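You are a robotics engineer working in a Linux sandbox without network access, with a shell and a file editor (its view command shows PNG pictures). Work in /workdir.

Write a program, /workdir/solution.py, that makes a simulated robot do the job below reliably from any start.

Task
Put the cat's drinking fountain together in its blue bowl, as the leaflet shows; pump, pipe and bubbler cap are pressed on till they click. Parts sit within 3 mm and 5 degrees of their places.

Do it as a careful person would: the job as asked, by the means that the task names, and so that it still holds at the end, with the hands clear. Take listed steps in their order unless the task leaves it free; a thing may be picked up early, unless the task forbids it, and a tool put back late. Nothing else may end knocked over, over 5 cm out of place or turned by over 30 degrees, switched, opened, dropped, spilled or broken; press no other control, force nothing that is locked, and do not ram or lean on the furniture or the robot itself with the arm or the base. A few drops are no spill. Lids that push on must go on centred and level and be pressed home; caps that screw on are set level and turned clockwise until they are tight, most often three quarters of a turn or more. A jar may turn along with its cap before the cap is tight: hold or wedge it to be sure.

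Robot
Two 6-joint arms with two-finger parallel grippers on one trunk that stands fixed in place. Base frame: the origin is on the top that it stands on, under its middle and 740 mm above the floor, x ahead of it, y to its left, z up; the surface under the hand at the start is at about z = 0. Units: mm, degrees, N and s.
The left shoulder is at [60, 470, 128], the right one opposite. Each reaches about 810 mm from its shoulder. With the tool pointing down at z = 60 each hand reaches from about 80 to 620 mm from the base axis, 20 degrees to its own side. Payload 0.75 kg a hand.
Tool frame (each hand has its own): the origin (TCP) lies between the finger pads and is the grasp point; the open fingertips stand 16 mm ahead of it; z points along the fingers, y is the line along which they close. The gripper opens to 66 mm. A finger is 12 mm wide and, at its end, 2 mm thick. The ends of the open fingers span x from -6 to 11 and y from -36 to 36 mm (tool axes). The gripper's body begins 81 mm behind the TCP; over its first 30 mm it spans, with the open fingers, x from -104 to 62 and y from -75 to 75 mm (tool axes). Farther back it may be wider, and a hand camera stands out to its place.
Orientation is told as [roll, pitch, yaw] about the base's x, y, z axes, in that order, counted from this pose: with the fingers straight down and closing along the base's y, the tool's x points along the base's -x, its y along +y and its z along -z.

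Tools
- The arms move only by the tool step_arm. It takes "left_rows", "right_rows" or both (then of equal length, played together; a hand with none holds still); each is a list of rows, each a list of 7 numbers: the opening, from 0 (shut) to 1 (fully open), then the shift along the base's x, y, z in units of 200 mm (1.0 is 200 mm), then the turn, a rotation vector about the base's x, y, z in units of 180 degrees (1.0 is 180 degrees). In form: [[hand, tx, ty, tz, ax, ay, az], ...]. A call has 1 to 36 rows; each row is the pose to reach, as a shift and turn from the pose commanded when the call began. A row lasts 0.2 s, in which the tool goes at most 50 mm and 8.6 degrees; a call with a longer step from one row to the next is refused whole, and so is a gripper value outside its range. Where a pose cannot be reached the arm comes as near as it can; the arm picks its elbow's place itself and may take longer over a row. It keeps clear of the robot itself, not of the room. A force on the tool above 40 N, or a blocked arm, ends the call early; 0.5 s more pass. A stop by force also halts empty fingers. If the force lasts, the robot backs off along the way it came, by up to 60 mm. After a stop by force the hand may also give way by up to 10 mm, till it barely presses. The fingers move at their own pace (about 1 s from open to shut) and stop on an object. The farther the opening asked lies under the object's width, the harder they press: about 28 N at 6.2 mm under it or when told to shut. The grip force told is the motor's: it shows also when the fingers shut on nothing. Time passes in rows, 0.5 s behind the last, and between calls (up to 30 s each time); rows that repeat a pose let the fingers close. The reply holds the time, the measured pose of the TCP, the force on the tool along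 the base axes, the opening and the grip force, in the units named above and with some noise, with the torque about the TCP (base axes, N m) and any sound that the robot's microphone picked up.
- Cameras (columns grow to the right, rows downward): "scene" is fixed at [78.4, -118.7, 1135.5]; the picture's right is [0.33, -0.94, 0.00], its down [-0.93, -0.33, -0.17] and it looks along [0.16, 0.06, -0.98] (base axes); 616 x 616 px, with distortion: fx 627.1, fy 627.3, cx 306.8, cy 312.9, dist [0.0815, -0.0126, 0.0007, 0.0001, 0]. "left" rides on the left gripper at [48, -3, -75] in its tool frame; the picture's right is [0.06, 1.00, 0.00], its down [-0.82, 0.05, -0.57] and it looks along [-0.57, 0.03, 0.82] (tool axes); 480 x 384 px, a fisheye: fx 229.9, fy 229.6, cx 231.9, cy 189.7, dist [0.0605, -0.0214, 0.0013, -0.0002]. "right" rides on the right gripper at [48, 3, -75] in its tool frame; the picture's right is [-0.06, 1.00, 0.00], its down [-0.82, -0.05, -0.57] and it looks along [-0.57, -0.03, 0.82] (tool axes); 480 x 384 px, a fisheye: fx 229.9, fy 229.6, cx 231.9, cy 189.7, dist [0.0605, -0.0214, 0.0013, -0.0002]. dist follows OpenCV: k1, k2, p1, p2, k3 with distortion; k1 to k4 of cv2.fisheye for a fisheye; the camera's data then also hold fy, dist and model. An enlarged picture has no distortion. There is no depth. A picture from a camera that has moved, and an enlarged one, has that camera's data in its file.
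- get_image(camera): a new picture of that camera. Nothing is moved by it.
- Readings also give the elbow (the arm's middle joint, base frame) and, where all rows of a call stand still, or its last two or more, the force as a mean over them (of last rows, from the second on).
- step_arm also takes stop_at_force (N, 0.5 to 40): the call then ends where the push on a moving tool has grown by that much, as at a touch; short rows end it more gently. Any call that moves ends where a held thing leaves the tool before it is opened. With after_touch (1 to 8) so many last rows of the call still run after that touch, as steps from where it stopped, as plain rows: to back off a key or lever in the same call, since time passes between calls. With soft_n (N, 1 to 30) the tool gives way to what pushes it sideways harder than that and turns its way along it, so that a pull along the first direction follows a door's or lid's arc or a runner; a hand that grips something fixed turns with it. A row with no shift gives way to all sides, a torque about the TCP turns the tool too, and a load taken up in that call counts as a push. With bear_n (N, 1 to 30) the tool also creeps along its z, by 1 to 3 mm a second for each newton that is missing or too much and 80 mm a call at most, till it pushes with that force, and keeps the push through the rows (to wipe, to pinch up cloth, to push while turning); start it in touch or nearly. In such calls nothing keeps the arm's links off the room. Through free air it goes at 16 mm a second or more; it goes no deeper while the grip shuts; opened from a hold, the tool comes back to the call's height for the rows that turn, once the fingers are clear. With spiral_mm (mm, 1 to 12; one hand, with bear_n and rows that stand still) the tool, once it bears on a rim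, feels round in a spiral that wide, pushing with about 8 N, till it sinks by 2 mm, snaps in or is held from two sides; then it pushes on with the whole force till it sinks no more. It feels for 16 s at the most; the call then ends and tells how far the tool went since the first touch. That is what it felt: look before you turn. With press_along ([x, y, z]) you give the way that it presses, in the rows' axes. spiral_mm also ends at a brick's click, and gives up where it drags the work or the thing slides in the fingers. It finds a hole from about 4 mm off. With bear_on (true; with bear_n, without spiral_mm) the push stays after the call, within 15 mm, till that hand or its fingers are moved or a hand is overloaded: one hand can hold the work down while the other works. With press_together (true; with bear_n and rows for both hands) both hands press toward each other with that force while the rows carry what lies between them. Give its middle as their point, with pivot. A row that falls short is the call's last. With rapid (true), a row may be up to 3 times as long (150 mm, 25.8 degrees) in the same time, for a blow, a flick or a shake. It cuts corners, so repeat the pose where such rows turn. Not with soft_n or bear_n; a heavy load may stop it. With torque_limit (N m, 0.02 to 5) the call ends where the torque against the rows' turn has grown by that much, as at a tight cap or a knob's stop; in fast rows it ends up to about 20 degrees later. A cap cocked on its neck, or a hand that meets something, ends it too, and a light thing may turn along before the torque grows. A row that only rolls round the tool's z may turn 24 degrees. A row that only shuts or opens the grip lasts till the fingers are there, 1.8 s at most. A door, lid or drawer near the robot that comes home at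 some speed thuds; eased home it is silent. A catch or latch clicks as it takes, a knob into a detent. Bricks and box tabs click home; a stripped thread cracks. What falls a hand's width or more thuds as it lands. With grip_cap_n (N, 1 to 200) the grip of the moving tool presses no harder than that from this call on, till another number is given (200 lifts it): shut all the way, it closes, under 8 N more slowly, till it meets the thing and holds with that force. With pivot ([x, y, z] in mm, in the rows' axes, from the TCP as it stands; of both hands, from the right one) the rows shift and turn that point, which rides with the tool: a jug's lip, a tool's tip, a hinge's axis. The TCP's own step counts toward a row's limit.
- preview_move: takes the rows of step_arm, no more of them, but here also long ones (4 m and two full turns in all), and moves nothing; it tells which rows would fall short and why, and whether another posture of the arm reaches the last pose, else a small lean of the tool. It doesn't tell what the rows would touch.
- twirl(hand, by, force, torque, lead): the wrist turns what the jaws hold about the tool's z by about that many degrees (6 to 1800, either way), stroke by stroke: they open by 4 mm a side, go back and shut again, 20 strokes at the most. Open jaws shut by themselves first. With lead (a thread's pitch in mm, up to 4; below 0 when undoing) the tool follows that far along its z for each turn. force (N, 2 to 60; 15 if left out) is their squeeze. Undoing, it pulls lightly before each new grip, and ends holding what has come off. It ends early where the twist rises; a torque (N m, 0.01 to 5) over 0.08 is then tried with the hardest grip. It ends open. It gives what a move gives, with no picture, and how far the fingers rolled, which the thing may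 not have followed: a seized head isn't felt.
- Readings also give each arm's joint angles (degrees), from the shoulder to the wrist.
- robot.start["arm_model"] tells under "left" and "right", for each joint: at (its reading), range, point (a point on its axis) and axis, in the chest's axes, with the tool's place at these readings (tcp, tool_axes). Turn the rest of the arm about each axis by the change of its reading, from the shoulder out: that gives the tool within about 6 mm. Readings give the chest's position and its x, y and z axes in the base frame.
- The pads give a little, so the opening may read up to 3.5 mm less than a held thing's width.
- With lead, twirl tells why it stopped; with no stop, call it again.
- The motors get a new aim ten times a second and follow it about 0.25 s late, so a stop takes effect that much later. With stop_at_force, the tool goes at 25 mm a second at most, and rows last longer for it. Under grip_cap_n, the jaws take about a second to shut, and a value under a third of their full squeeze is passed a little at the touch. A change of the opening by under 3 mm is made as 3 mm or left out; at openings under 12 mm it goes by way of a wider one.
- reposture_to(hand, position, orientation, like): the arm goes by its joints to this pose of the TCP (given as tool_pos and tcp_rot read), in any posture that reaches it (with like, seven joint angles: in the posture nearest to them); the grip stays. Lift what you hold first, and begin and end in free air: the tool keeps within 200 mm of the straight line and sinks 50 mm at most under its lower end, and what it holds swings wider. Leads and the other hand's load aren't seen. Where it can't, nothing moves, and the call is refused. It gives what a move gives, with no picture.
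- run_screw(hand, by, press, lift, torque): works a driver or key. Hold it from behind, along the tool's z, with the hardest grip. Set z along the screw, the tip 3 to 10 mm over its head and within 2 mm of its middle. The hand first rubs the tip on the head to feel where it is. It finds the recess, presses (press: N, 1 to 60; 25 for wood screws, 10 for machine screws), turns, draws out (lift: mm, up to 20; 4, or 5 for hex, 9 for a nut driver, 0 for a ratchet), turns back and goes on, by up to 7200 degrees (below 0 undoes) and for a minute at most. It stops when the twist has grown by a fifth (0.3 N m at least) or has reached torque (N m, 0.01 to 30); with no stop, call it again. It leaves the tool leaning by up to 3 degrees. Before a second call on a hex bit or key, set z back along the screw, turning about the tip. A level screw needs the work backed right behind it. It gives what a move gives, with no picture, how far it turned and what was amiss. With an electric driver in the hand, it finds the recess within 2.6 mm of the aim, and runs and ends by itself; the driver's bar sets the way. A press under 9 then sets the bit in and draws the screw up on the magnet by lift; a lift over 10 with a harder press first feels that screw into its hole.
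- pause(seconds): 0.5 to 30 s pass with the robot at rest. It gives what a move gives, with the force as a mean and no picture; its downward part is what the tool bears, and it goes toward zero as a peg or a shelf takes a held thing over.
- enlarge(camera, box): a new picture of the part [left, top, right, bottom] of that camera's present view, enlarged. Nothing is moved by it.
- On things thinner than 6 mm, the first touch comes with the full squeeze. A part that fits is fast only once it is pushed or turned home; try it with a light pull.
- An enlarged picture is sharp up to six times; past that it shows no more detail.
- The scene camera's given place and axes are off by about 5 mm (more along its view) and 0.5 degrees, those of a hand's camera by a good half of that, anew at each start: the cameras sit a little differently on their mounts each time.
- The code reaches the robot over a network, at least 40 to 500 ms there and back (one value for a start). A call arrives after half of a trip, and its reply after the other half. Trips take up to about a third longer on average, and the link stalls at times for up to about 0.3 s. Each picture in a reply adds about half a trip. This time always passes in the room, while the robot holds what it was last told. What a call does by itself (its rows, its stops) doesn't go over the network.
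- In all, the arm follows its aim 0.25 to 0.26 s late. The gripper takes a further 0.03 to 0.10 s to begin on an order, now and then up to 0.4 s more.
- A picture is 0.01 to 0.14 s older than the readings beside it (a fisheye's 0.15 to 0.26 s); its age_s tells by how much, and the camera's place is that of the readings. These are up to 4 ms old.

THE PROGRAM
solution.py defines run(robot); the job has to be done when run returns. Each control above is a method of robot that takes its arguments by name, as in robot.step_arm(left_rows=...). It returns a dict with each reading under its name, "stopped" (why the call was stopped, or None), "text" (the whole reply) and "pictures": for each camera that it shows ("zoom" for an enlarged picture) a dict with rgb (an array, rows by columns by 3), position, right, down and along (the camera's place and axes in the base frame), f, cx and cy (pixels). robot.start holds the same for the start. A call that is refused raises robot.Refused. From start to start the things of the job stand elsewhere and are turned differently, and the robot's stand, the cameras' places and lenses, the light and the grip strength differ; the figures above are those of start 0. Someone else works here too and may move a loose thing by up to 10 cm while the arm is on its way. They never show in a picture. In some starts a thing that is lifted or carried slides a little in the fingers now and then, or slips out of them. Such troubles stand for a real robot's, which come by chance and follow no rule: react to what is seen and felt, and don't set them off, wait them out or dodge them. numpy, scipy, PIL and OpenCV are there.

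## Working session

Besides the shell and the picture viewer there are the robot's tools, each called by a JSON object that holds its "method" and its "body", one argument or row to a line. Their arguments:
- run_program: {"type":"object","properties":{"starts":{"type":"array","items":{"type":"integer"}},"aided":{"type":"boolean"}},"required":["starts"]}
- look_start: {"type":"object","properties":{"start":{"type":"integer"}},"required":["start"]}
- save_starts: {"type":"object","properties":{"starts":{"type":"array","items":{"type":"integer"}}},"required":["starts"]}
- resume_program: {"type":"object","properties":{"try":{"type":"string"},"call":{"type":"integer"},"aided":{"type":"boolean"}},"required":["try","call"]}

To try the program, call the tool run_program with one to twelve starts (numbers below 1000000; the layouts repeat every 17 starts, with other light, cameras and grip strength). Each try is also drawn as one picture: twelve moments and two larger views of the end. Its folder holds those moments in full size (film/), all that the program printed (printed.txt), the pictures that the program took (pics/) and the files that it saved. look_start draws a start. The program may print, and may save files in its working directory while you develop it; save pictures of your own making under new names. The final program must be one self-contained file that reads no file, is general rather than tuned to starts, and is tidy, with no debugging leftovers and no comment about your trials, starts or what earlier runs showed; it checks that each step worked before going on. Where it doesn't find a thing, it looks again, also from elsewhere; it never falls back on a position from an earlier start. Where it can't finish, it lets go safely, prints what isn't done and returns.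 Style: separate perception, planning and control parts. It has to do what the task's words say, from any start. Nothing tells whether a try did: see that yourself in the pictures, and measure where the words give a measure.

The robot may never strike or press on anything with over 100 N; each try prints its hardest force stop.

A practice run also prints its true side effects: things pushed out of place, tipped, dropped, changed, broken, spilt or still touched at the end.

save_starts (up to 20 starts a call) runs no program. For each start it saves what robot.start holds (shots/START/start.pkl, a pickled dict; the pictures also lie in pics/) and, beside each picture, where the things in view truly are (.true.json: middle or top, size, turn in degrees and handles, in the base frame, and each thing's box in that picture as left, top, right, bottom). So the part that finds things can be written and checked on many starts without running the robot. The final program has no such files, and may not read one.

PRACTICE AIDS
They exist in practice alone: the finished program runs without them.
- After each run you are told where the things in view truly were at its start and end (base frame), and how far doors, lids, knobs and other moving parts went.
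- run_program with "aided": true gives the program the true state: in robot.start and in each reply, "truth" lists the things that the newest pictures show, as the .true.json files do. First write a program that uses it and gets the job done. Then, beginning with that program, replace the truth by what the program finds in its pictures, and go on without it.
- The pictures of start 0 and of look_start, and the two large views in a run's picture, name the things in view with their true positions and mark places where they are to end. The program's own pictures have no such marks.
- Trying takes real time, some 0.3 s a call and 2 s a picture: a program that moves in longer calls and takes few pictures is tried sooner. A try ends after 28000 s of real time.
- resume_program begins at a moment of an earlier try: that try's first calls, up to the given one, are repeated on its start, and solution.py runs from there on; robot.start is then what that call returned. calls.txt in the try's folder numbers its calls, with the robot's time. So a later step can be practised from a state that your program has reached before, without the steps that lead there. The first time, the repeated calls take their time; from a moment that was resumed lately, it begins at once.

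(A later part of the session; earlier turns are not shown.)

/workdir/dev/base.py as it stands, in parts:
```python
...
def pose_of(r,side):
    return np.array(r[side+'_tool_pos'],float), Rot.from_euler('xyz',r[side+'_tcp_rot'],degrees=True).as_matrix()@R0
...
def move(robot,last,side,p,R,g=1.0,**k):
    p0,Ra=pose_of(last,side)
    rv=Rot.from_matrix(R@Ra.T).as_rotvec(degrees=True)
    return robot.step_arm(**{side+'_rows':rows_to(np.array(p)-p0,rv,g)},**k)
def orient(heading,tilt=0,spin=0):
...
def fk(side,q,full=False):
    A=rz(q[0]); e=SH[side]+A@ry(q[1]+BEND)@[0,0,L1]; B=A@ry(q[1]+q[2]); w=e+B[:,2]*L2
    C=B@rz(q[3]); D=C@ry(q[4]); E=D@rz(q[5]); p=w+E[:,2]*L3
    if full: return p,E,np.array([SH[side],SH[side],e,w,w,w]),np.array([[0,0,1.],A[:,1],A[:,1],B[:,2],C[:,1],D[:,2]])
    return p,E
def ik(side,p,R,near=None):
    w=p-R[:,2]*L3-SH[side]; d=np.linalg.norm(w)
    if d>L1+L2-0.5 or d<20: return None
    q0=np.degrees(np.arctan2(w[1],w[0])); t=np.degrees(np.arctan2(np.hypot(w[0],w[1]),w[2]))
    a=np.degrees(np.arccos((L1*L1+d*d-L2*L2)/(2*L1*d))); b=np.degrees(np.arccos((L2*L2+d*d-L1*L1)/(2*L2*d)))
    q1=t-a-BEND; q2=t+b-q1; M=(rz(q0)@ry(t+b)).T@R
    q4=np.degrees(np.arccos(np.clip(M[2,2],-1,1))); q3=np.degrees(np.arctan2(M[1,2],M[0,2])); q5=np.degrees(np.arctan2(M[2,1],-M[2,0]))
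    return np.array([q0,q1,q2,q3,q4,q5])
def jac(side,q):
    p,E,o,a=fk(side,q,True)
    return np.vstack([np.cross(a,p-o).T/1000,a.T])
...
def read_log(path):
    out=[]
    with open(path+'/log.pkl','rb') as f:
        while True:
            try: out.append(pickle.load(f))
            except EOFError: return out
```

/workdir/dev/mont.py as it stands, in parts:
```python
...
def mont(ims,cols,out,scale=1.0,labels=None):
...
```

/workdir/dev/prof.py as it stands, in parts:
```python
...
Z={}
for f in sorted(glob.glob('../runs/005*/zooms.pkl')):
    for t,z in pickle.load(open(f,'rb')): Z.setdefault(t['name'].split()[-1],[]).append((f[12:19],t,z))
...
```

View /workdir/tmp/a.png

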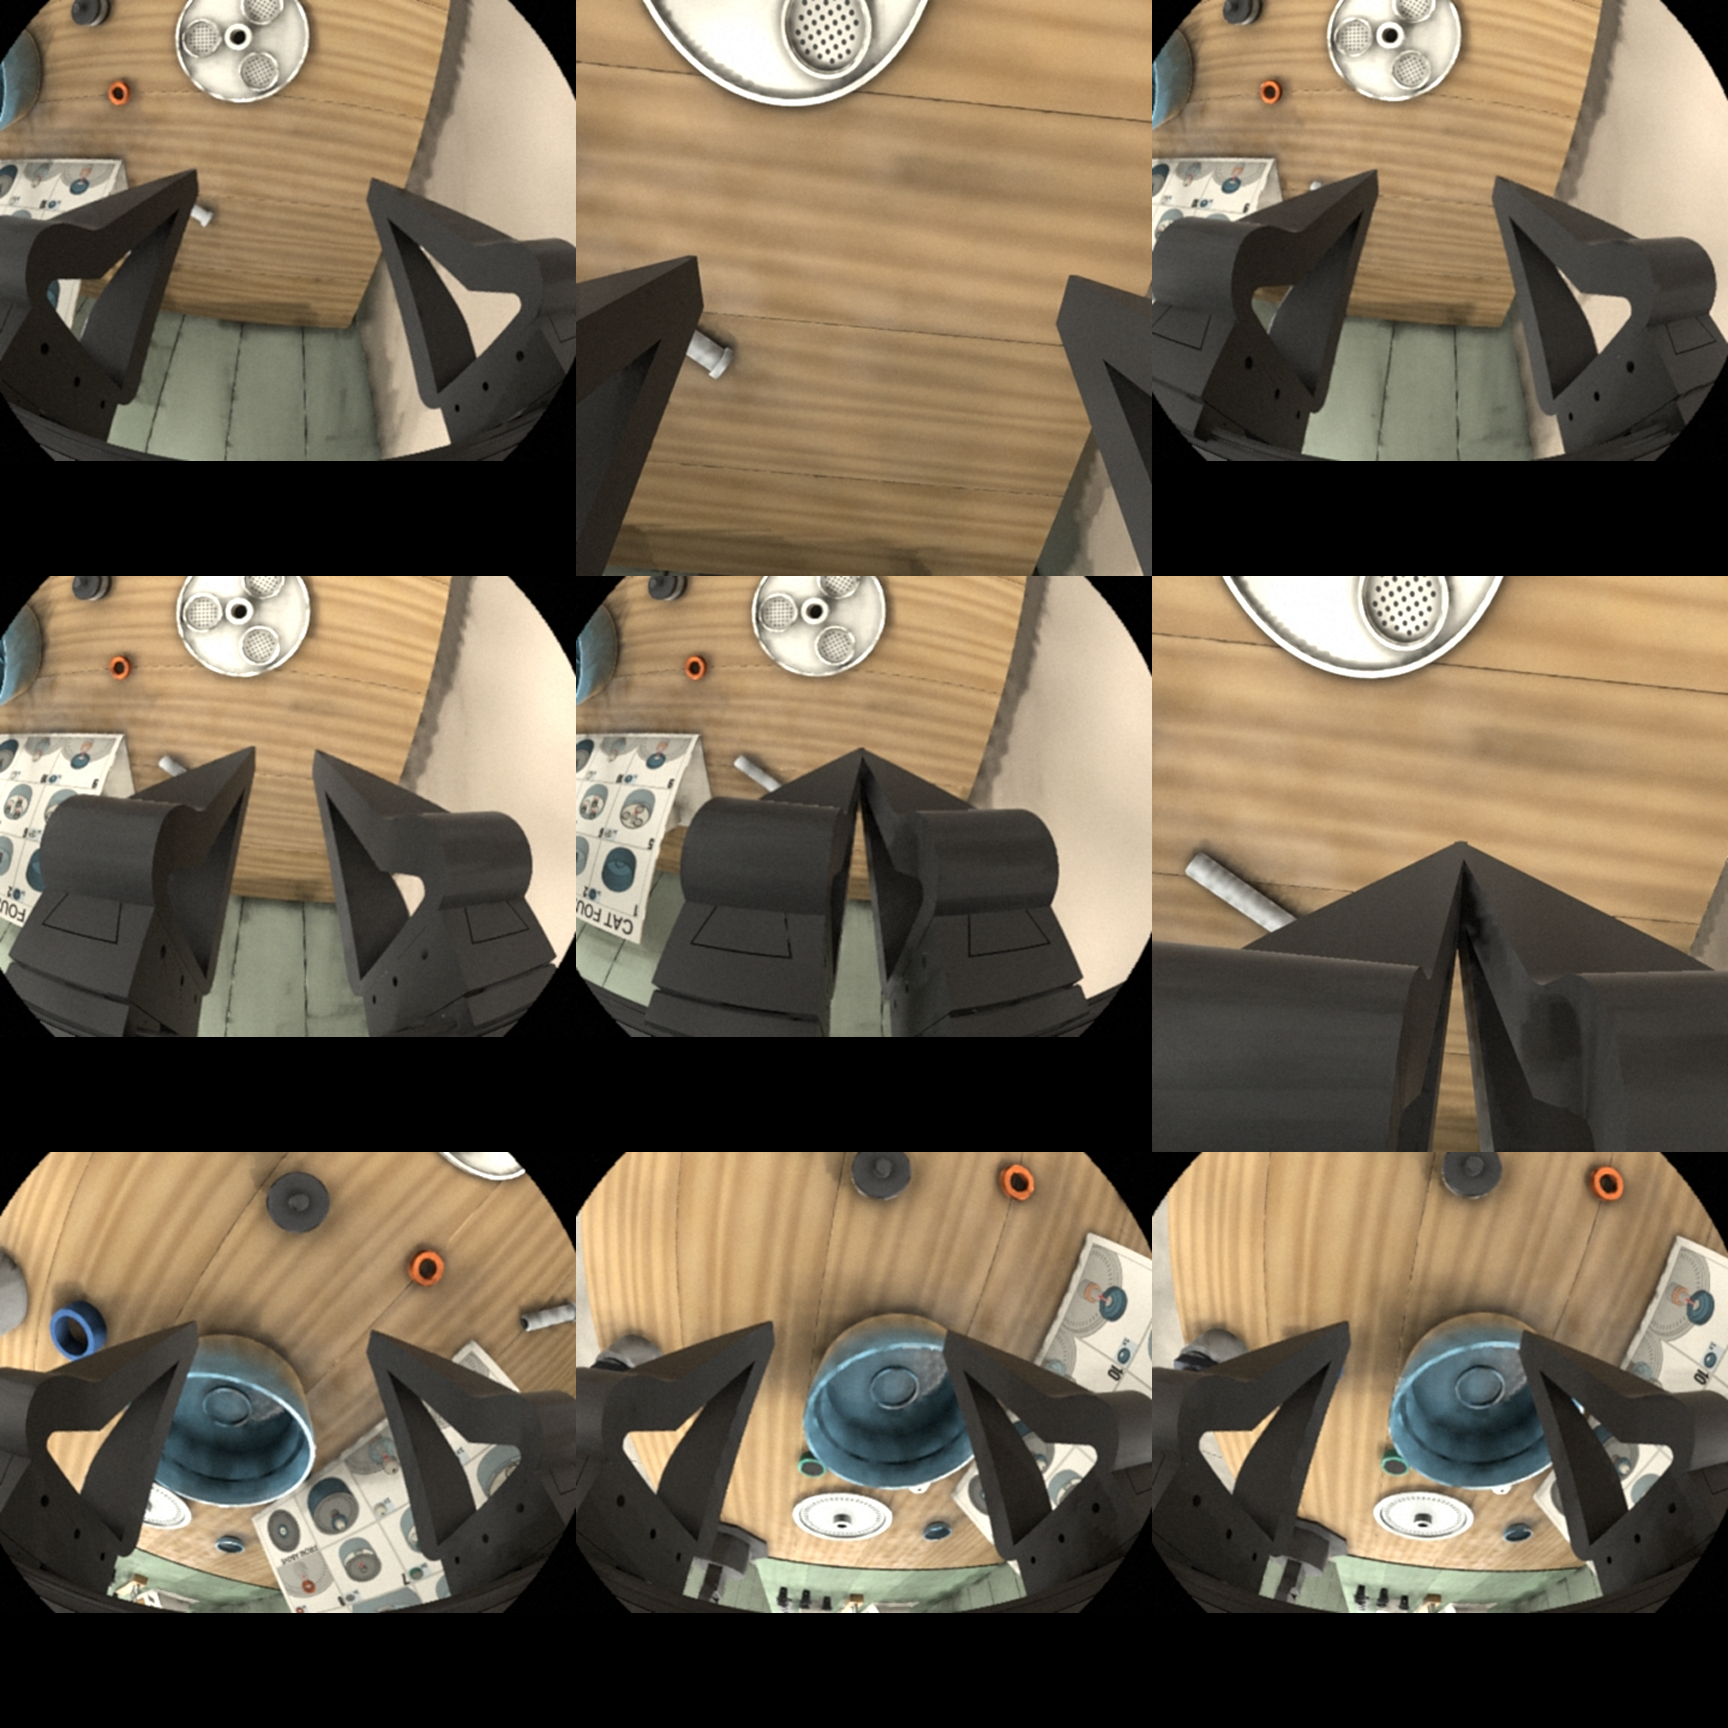

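View /workdir/tmp/b.png

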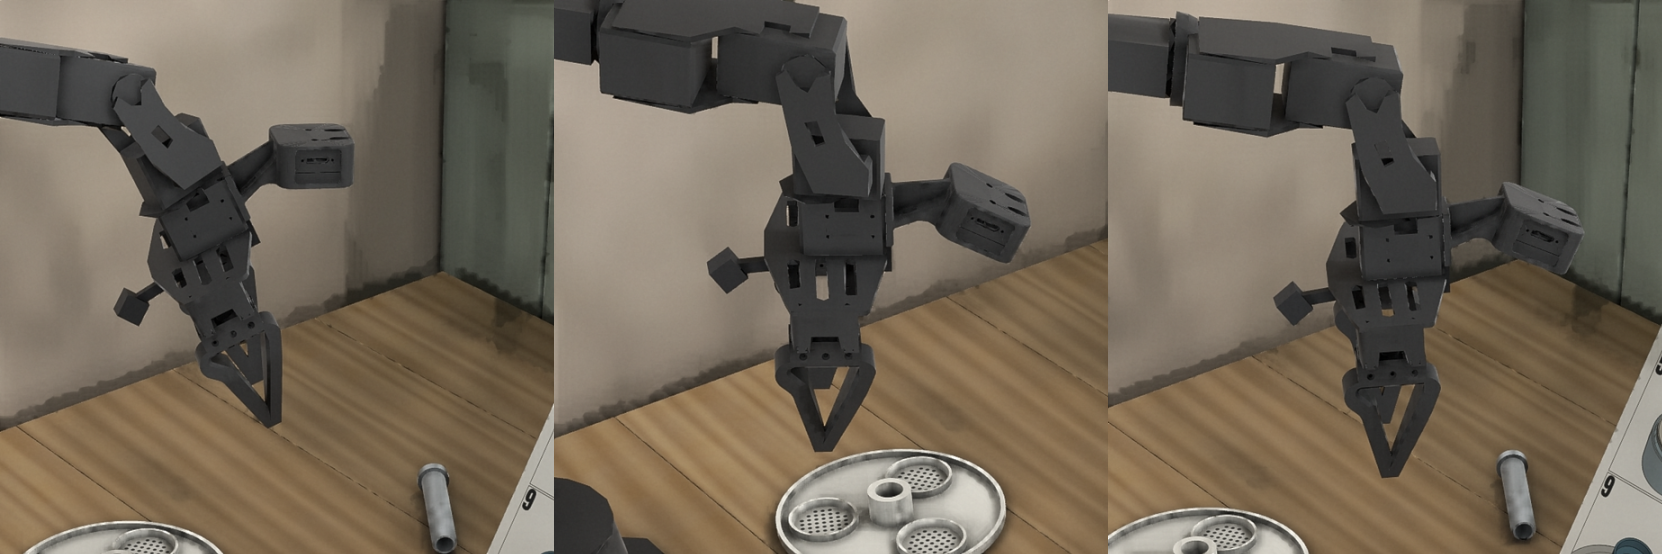

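```bash
cd /workdir/dev; cat > fr.py <<'E'
from base import *
import matplotlib; matplotlib.use('Agg'); import matplotlib.pyplot as plt
fig,ax=plt.subplots(3,6,figsize=(18,9))
for row,(run,side) in enumerate((('006_start0','left'),('006_start0','right'),('006_start16','left'))):
    L=read_log('../runs/'+run)
    p,R=pose_of(L[0][2],side); D=[]
    for n,k,r in L[1:]:
        if n!='step_arm' or side+'_rows' not in k: continue
        w=np.array(k[side+'_rows'][-1]); p=p+w[1:4]*200; R=Rot.from_rotvec(w[4:]*180,degrees=True).as_matrix()@R
        q=ik(side,*pose_of(r,side)); qc=ik(side,p,R)
        if qc is None or q is None: continue
        tau=jac(side,q).T@np.r_[r[side+'_ft_force'],r[side+'_wrist_torque']]
        D.append(np.r_[qc-q,tau,q])
    D=np.array(D)
    for j in range(6):
        ax[row,j].scatter(D[:,6+j],D[:,j],c=np.arange(len(D)),s=12); ax[row,j].set_title(f'{run} {side} J{j+1}')
plt.tight_layout(); plt.savefig('../tmp/a.png',dpi=80)
E
python3 fr.py
```

```text
Traceback (most recent call last):
  File "/workdir/dev/fr.py", line 2, in <module>
    import matplotlib; matplotlib.use('Agg'); import matplotlib.pyplot as plt
    ^^^^^^^^^^^^^^^^^
ModuleNotFoundError: No module named 'matplotlib'
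```

View /workdir/tmp/a.png

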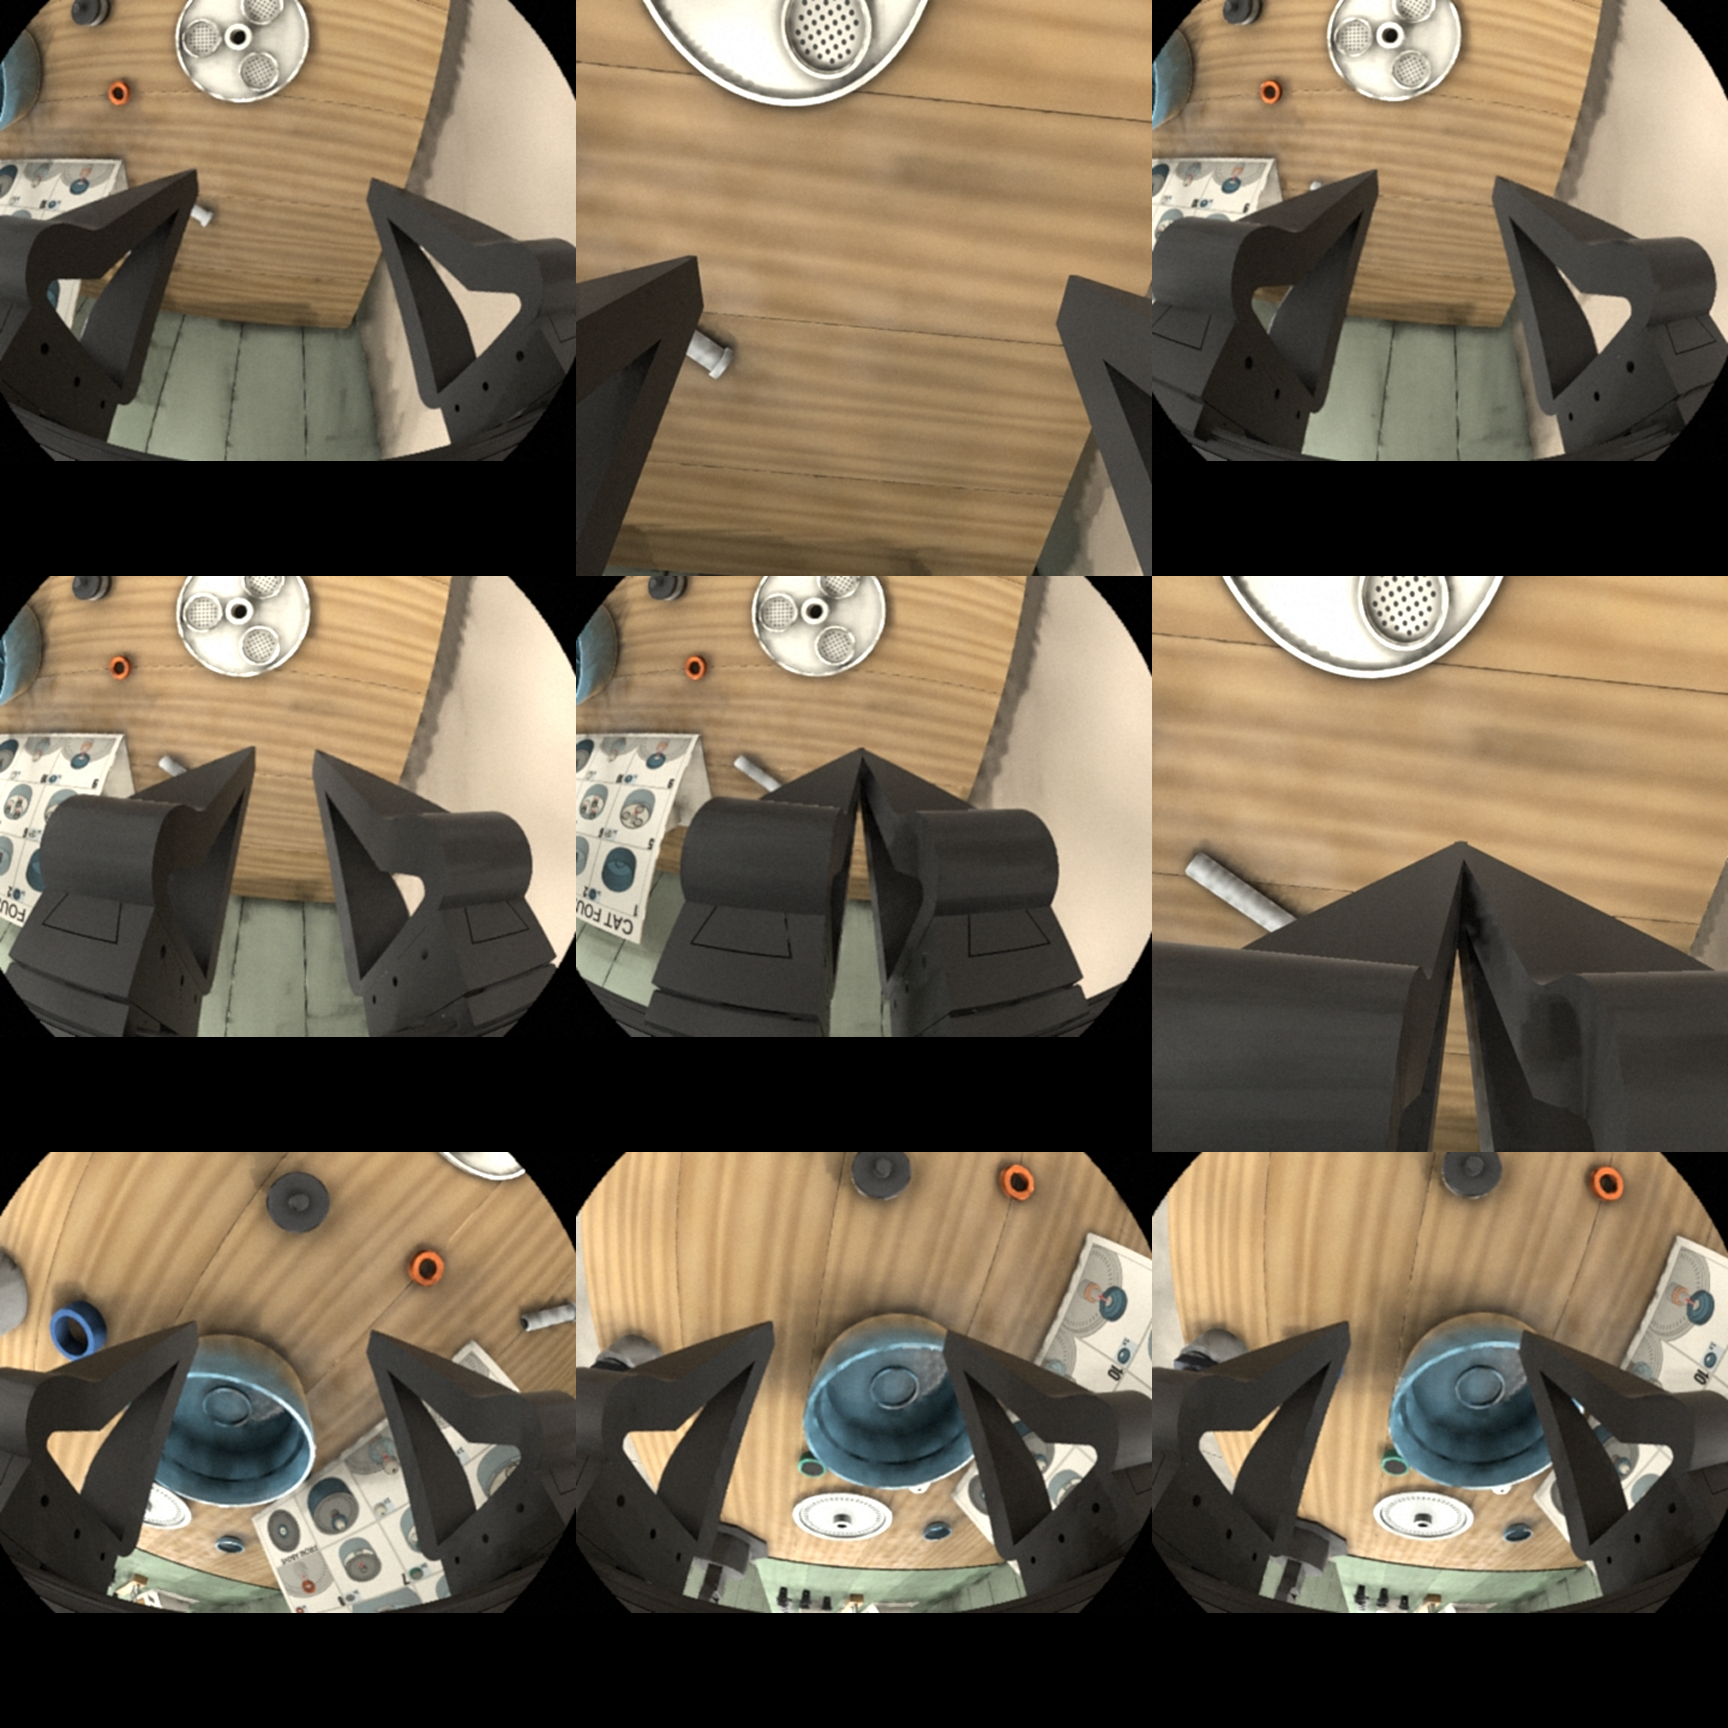

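```bash
cd /workdir/dev; cat >> base.py <<'E'
def plots(sets,cols,out,w=300,h=240):
    from mont import mont
    ims=[]
    for name,x,y in sets:
        im=np.full((h,w,3),255,np.uint8); x=np.asarray(x,float); y=np.asarray(y,float)
        X=lambda v:(20+(v-x.min())/(np.ptp(x)+1e-9)*(w-30)); Y=lambda v:(h-20-(v-y.min())/(np.ptp(y)+1e-9)*(h-45))
        cv2.line(im,(0,int(Y(0))),(w,int(Y(0))),(200,200,200)); cv2.line(im,(int(X(0)),0),(int(X(0)),h),(200,200,200))
        for a,b in zip(x,y): cv2.circle(im,(int(X(a)),int(Y(b))),2,(180,0,0),-1)
        cv2.putText(im,f'{name} y {y.min():.2f}..{y.max():.2f}',(2,12),0,0.42,(0,0,0)); cv2.putText(im,f'x {x.min():.2f}..{x.max():.2f}',(2,h-4),0,0.42,(0,0,0))
        cv2.rectangle(im,(0,0),(w-1,h-1),(0,0,0)); ims.append(im)
    mont(ims,cols,out)
def grav(side,q):
    # lever sums: horizontal moments about each joint of unit masses at elbow, wrist, tool
    p,E,o,a=fk(side,q,True); g=np.array([0,0,-1.])
    pts=[(o[2],2),(o[3],3),(p,6),(p+E[:,0]*100,6)]
    return np.array([[np.dot(a[j],np.cross(P-o[j],g))/1000*(j<n) for P,n in pts] for j in range(6)])
E
cat > fr.py <<'E'
from base import *
from scipy.optimize import least_squares
S=[]
for row,(run,side) in enumerate((('006_start0','left'),('006_start0','right'),('006_start16','left'))):
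    L=read_log('../runs/'+run)
    ST=[(np.array(k[side+'_rows'][-1]),r) for n,k,r in L[1:] if n=='step_arm' and side+'_rows' in k]
    Q=np.array([ik(side,*pose_of(r,side)) for w,r in ST]); tau=np.array([jac(side,q).T@np.r_[r[side+'_ft_force'],r[side+'_wrist_torque']] for q,(w,r) in zip(Q,ST)])
    G=np.array([grav(side,q) for q in Q])
    def dq(x):
        p,R=pose_of(L[0][2],side); p=p+x[:3]; R=Rot.from_rotvec(x[3:6],degrees=True).as_matrix()@R; out=[]
        for (w,r),q in zip(ST,Q):
            p=p+w[1:4]*200; R=Rot.from_rotvec(w[4:]*180,degrees=True).as_matrix()@R
            qc=ik(side,p,R); out.append(np.zeros(6) if qc is None else qc-q)
        return np.array(out)
    def res(x): return (dq(x)+x[6:12]*(tau+G@x[12:16])).ravel()
    x=least_squares(res,np.r_[np.zeros(6),np.ones(6),np.ones(4)],loss='soft_l1',f_scale=0.1).x
    print(run,side,'cmd0',np.round(pose_of(L[0][2],side)[0]+x[:3],1),np.round(x[:6],2),'deg/Nm',np.round(x[6:12],3),'N',np.round(x[12:],2),'res',np.round(res(x).reshape(-1,6).std(0),3))
    s=dq(x)+x[6:12]*(G@x[12:16])
    for j in range(6): S.append((f'J{j+1} s vs dq',np.clip(np.diff(Q[:,j]),-3,3),s[1:,j]))
plots(S,6,'../tmp/a.png')
E
python3 fr.py
```

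```text
006_start0 left cmd0 [351.   37.9 239.2] [ 0.35  0.71 11.03 -1.21 -0.77  0.11] deg/Nm [-0.057  0.145  0.283  0.61  -0.044  5.336] N [3.71 5.52 3.54 0.94] res [0.178 0.66  0.449 0.168 0.314 0.231]
006_start0 right cmd0 [ 328.1 -258.5  272.3] [ 0.51  0.72  6.16  0.62 -0.94  0.11] deg/Nm [ 0.16   0.184  0.327  0.531 -0.108  5.769] N [-14.32   4.56   7.37  -5.64] res [0.239 0.567 0.375 0.184 0.263 0.252]
006_start16 left cmd0 [320.5 149.2 235.5] [ 0.4   0.12  7.23 -0.91 -0.68 -0.02] deg/Nm [ 0.714  0.09   0.271  0.721 -0.061  5.115] N [4.59 2.45 3.44 1.24] res [0.237 0.576 0.312 0.155 0.243 0.216]
```

View /workdir/tmp/a.png

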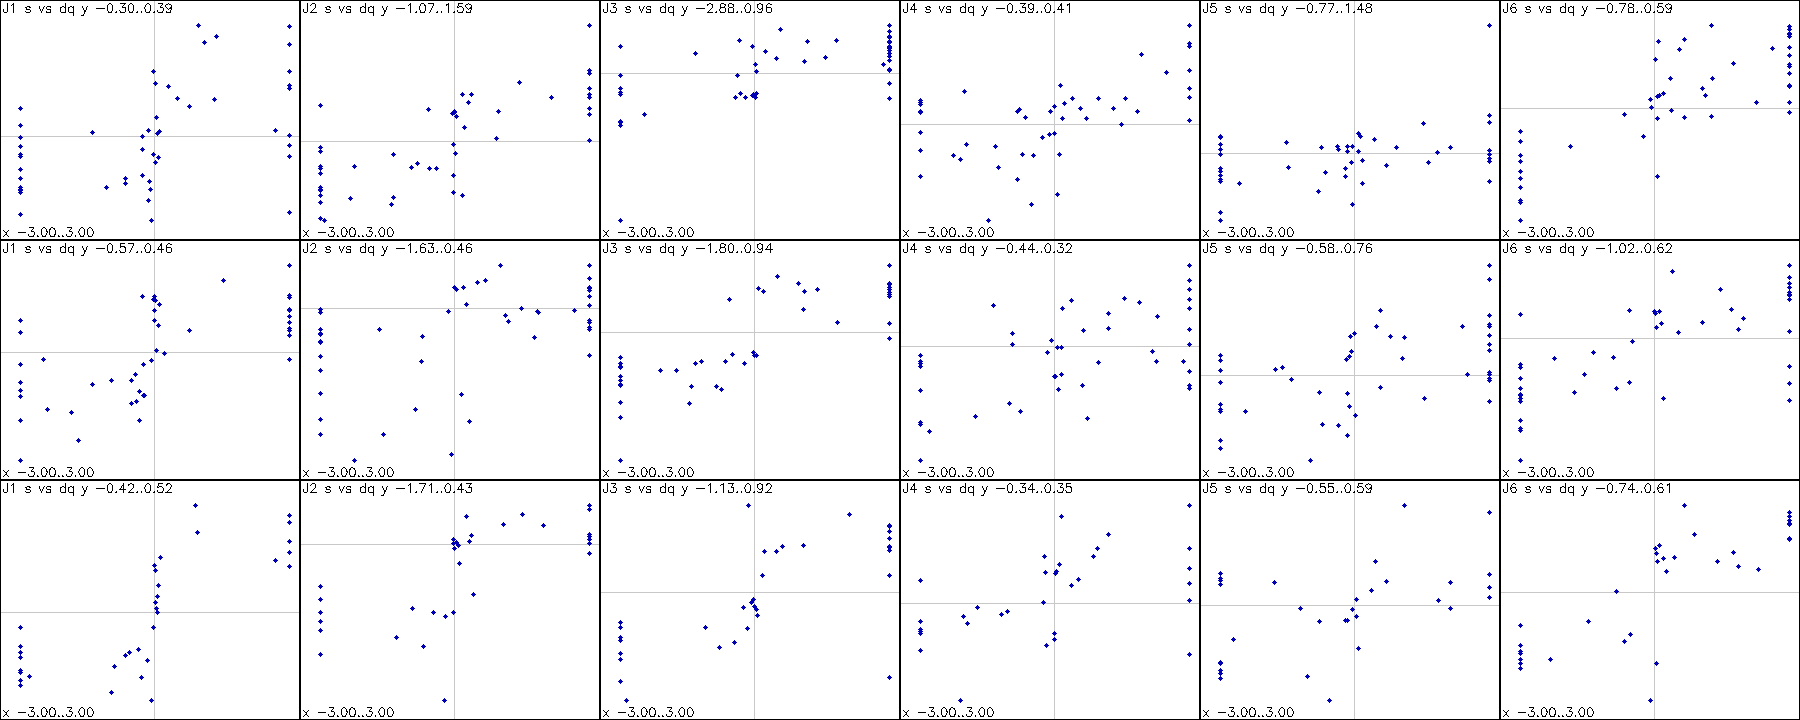

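```bash
cd /workdir/dev; cat > fr2.py <<'E'
from base import *
np.set_printoptions(linewidth=200,suppress=True,precision=2)
side='left'; L=read_log('../runs/006_start16')
p,R=pose_of(L[0][2],side); p=p+[0.4,0.1,7.2]; R=Rot.from_rotvec([-0.9,-0.7,0],degrees=True).as_matrix()@R; q0=None
for n,k,r in L[1:]:
    if n!='step_arm' or side+'_rows' not in k: continue
    w=np.array(k[side+'_rows'][-1]); p=p+w[1:4]*200; R=Rot.from_rotvec(w[4:]*180,degrees=True).as_matrix()@R
    q=ik(side,*pose_of(r,side)); qc=ik(side,p,R)
    tau=jac(side,q).T@np.r_[r[side+'_ft_force'],r[side+'_wrist_torque']]
    if q0 is not None and qc is not None: print('move',np.round(q-q0,1),'cmd-q',qc-q,'tau',tau, [l for l in r['text'].split('\n') if ':' not in l or 'short' in l])
    q0=q
E
python3 fr2.py | head -30
```

```text
move [-0.   0.1 -0.3 -0.   0.1  0.1] cmd-q [ 0.21 -0.24 -0.67 -0.12 -0.29  0.3 ] tau [ 0.11  0.27  1.54  0.11  0.81 -0.11] []
move [ 0.  -0.  -0.  -0.  -0.2  0. ] cmd-q [ 0.19 -0.21 -0.66 -0.1  -0.12  0.27] tau [0.13 0.04 0.47 0.09 0.33 0.01] []
move [ 0.1 -0.   0.  -0.2 -0.1  0. ] cmd-q [ 0.12 -0.17 -0.69  0.11 -0.06  0.23] tau [-0.08  0.27  0.78 -0.01  0.31 -0.03] []
move [ 0.1  0.  -0.1  0.   0.   0.1] cmd-q [ 0.07 -0.2  -0.61  0.11 -0.1   0.18] tau [-0.04  0.52  1.51  0.02  0.65 -0.02] []
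move [-57.5   9.5  12.5   1.2 -20.    1.9] cmd-q [-0.33  0.17 -1.4   0.26  0.08  0.16] tau [ 0.    0.64  1.63 -0.09  0.82 -0.06] []
move [-0.1  0.1 -0.2  0.1  0.5 -0.1] cmd-q [-0.43 -0.48 -0.88  0.33  0.21 -0.77] tau [0.11 0.34 0.48 0.04 0.05 0.04] []
move [-6.9  2.  -5.5  0.9  3.5 18.6] cmd-q [-0.36 -0.07 -1.15  0.21  0.06  0.35] tau [ 0.16  0.42  1.75  0.05  0.95 -0.03] []
move [ 0.1  0.4 -0.5 -1.7  0.7  0. ] cmd-q [-0.01 -0.18 -1.03  0.02  0.1  -0.53] tau [0.03 0.59 1.71 0.05 0.82 0.07] []
move [ 43.1 -19.2  26.3  -7.4 -32.6  -5.6] cmd-q [ 0.21 -0.81 -0.13 -0.14 -0.36 -0.44] tau [-0.16 -0.41 -1.81 -0.06 -0.88  0.08] []
move [ 2.7  0.3  0.1 -2.   2.1  1.4] cmd-q [ 0.24  0.1  -0.83 -0.11  0.11  0.18] tau [-0.38 -0.2   0.23 -0.15  0.19 -0.  ] []
move [-45.9  27.8 -38.2  -5.1  42.  102.5] cmd-q [-0.21 -0.21 -1.05 -0.23  0.04  0.45] tau [-0.26  0.26  1.63  0.15  1.03 -0.07] []
move [-0.4  0.4 -0.1 -0.2 -0.6  0.2] cmd-q [-0.17 -0.86  0.38 -0.28 -0.56  0.22] tau [-0.02 -0.41 -0.91 -0.14 -0.39 -0.08] []
move [  -0.9  -23.9   25.1   12.2  -26.4 -109.5] cmd-q [-0.27 -1.17  0.12  0.34 -0.41 -0.48] tau [ 0.14 -0.1  -1.6   0.01 -0.96  0.03] []
move [-0.2 -0.2  1.1  0.5  0.   0.9] cmd-q [-0.24 -1.02 -0.08  0.08  0.01  0.39] tau [ 0.21 -0.14 -1.67  0.01 -1.1  -0.05] []
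move [  9.9   6.4  -3.6  -4.4  13.9 -84.4] cmd-q [ 0.32 -0.13 -1.02 -0.2   0.09 -0.55] tau [-0.44  0.57  1.9  -0.01  0.87  0.04] []
move [ 0.9 -1.   0.5 -1.9 -1.2 -0.9] cmd-q [ 0.37 -0.93 -0.11 -0.23 -0.03 -0.03] tau [-0.04  0.17 -1.37 -0.07 -0.95  0.04] []
move [ -4.6  13.1 -17.3  10.7 -17.6  60.9] cmd-q [-0.2  -0.32 -0.98  0.04 -0.45  0.49] tau [ 0.23  0.45  1.88 -0.01  1.22 -0.05] []
move [-0.7 -0.  -0.  -0.2  0.4  2.3] cmd-q [-0.22 -0.37 -0.68  0.03  0.07  0.12] tau [ 0.22  0.05  0.53  0.01  0.36 -0.06] []
move [ -6.3  34.4 -61.8   4.8  47.3 105. ] cmd-q [-0.27 -0.56 -0.83  0.31  0.09  0.44] tau [ 0.41  1.41  2.19  0.05  2.12 -0.02] []
move [ 0.  -0.2  2.1  0.4 -1.1 -0.6] cmd-q [ 0.05 -2.17  0.31  0.19 -0.43 -0.33] tau [-0.49 -1.06 -2.22 -0.1  -2.34  0.07] []
move [  20.2  -69.6   98.8   -4.8  -27.8 -106.2] cmd-q [ 0.27 -0.57 -0.02  0.1   0.16 -0.42] tau [-0.33 -0.21 -1.61 -0.2  -0.84  0.08] []
move [-0.   1.1 -0.8  0.9  1.8  0.3] cmd-q [-0.09  0.11 -1.08  0.23 -0.    0.15] tau [ 0.01  0.26  1.5  -0.22  0.58 -0.06] []
move [ -9.1  73.2 -97.7 -14.5  30.7 136.8] cmd-q [-0.28 -0.38 -1.26 -0.25  0.19  0.34] tau [-0.4   1.34  2.2   0.06  2.05 -0.1 ] []
move [ 0.1  1.5 -2.9 -1.2  1.1  1.7] cmd-q [ 0.27 -0.11 -1.7  -0.13  0.6   0.26] tau [ 0.04 -0.17 -0.25  0.05 -0.24 -0.09] []
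move [  -2.8  -38.3   55.2   13.9  -20.9 -127.9] cmd-q [-0.32 -1.52 -0.05  0.15  0.1  -0.5 ] tau [-0.14 -0.15 -1.8  -0.1  -1.28  0.04] []
move [-1.  -0.7  0.2 -0.2 -0.8 -0.7] cmd-q [-0.39 -1.43 -0.07  0.19 -0.14 -0.35] tau [ 0.47 -0.27 -2.06  0.33 -1.35  0.03] []
move [ 23.4 -12.8  23.   22.1 -13.7 -95.2] cmd-q [ 0.42 -0.97  0.01  0.27 -0.32 -0.38] tau [-0.59  0.1  -1.02 -0.09 -0.71  0.06] []
move [ 0.9 -0.   0.6 -2.1 -0.2  0.7] cmd-q [ 0.5  -0.98 -0.07 -0.17 -0.08  0.6 ] tau [-0.24 -0.35 -1.89  0.25 -1.01 -0.08] []
move [-24.8  18.6 -23.4 -21.6  18.4  91.1] cmd-q [-0.17  0.06 -1.39 -0.07  0.49  0.48] tau [ 0.29  0.52  1.72  0.2   0.87 -0.05] []
move [-0.3 -1.3  3.   0.  -3.1  0.4] cmd-q [-0.32 -1.34 -0.28  0.11  0.11  0.22] tau [ 0.15 -0.39 -2.13  0.09 -1.25 -0.02] []
```

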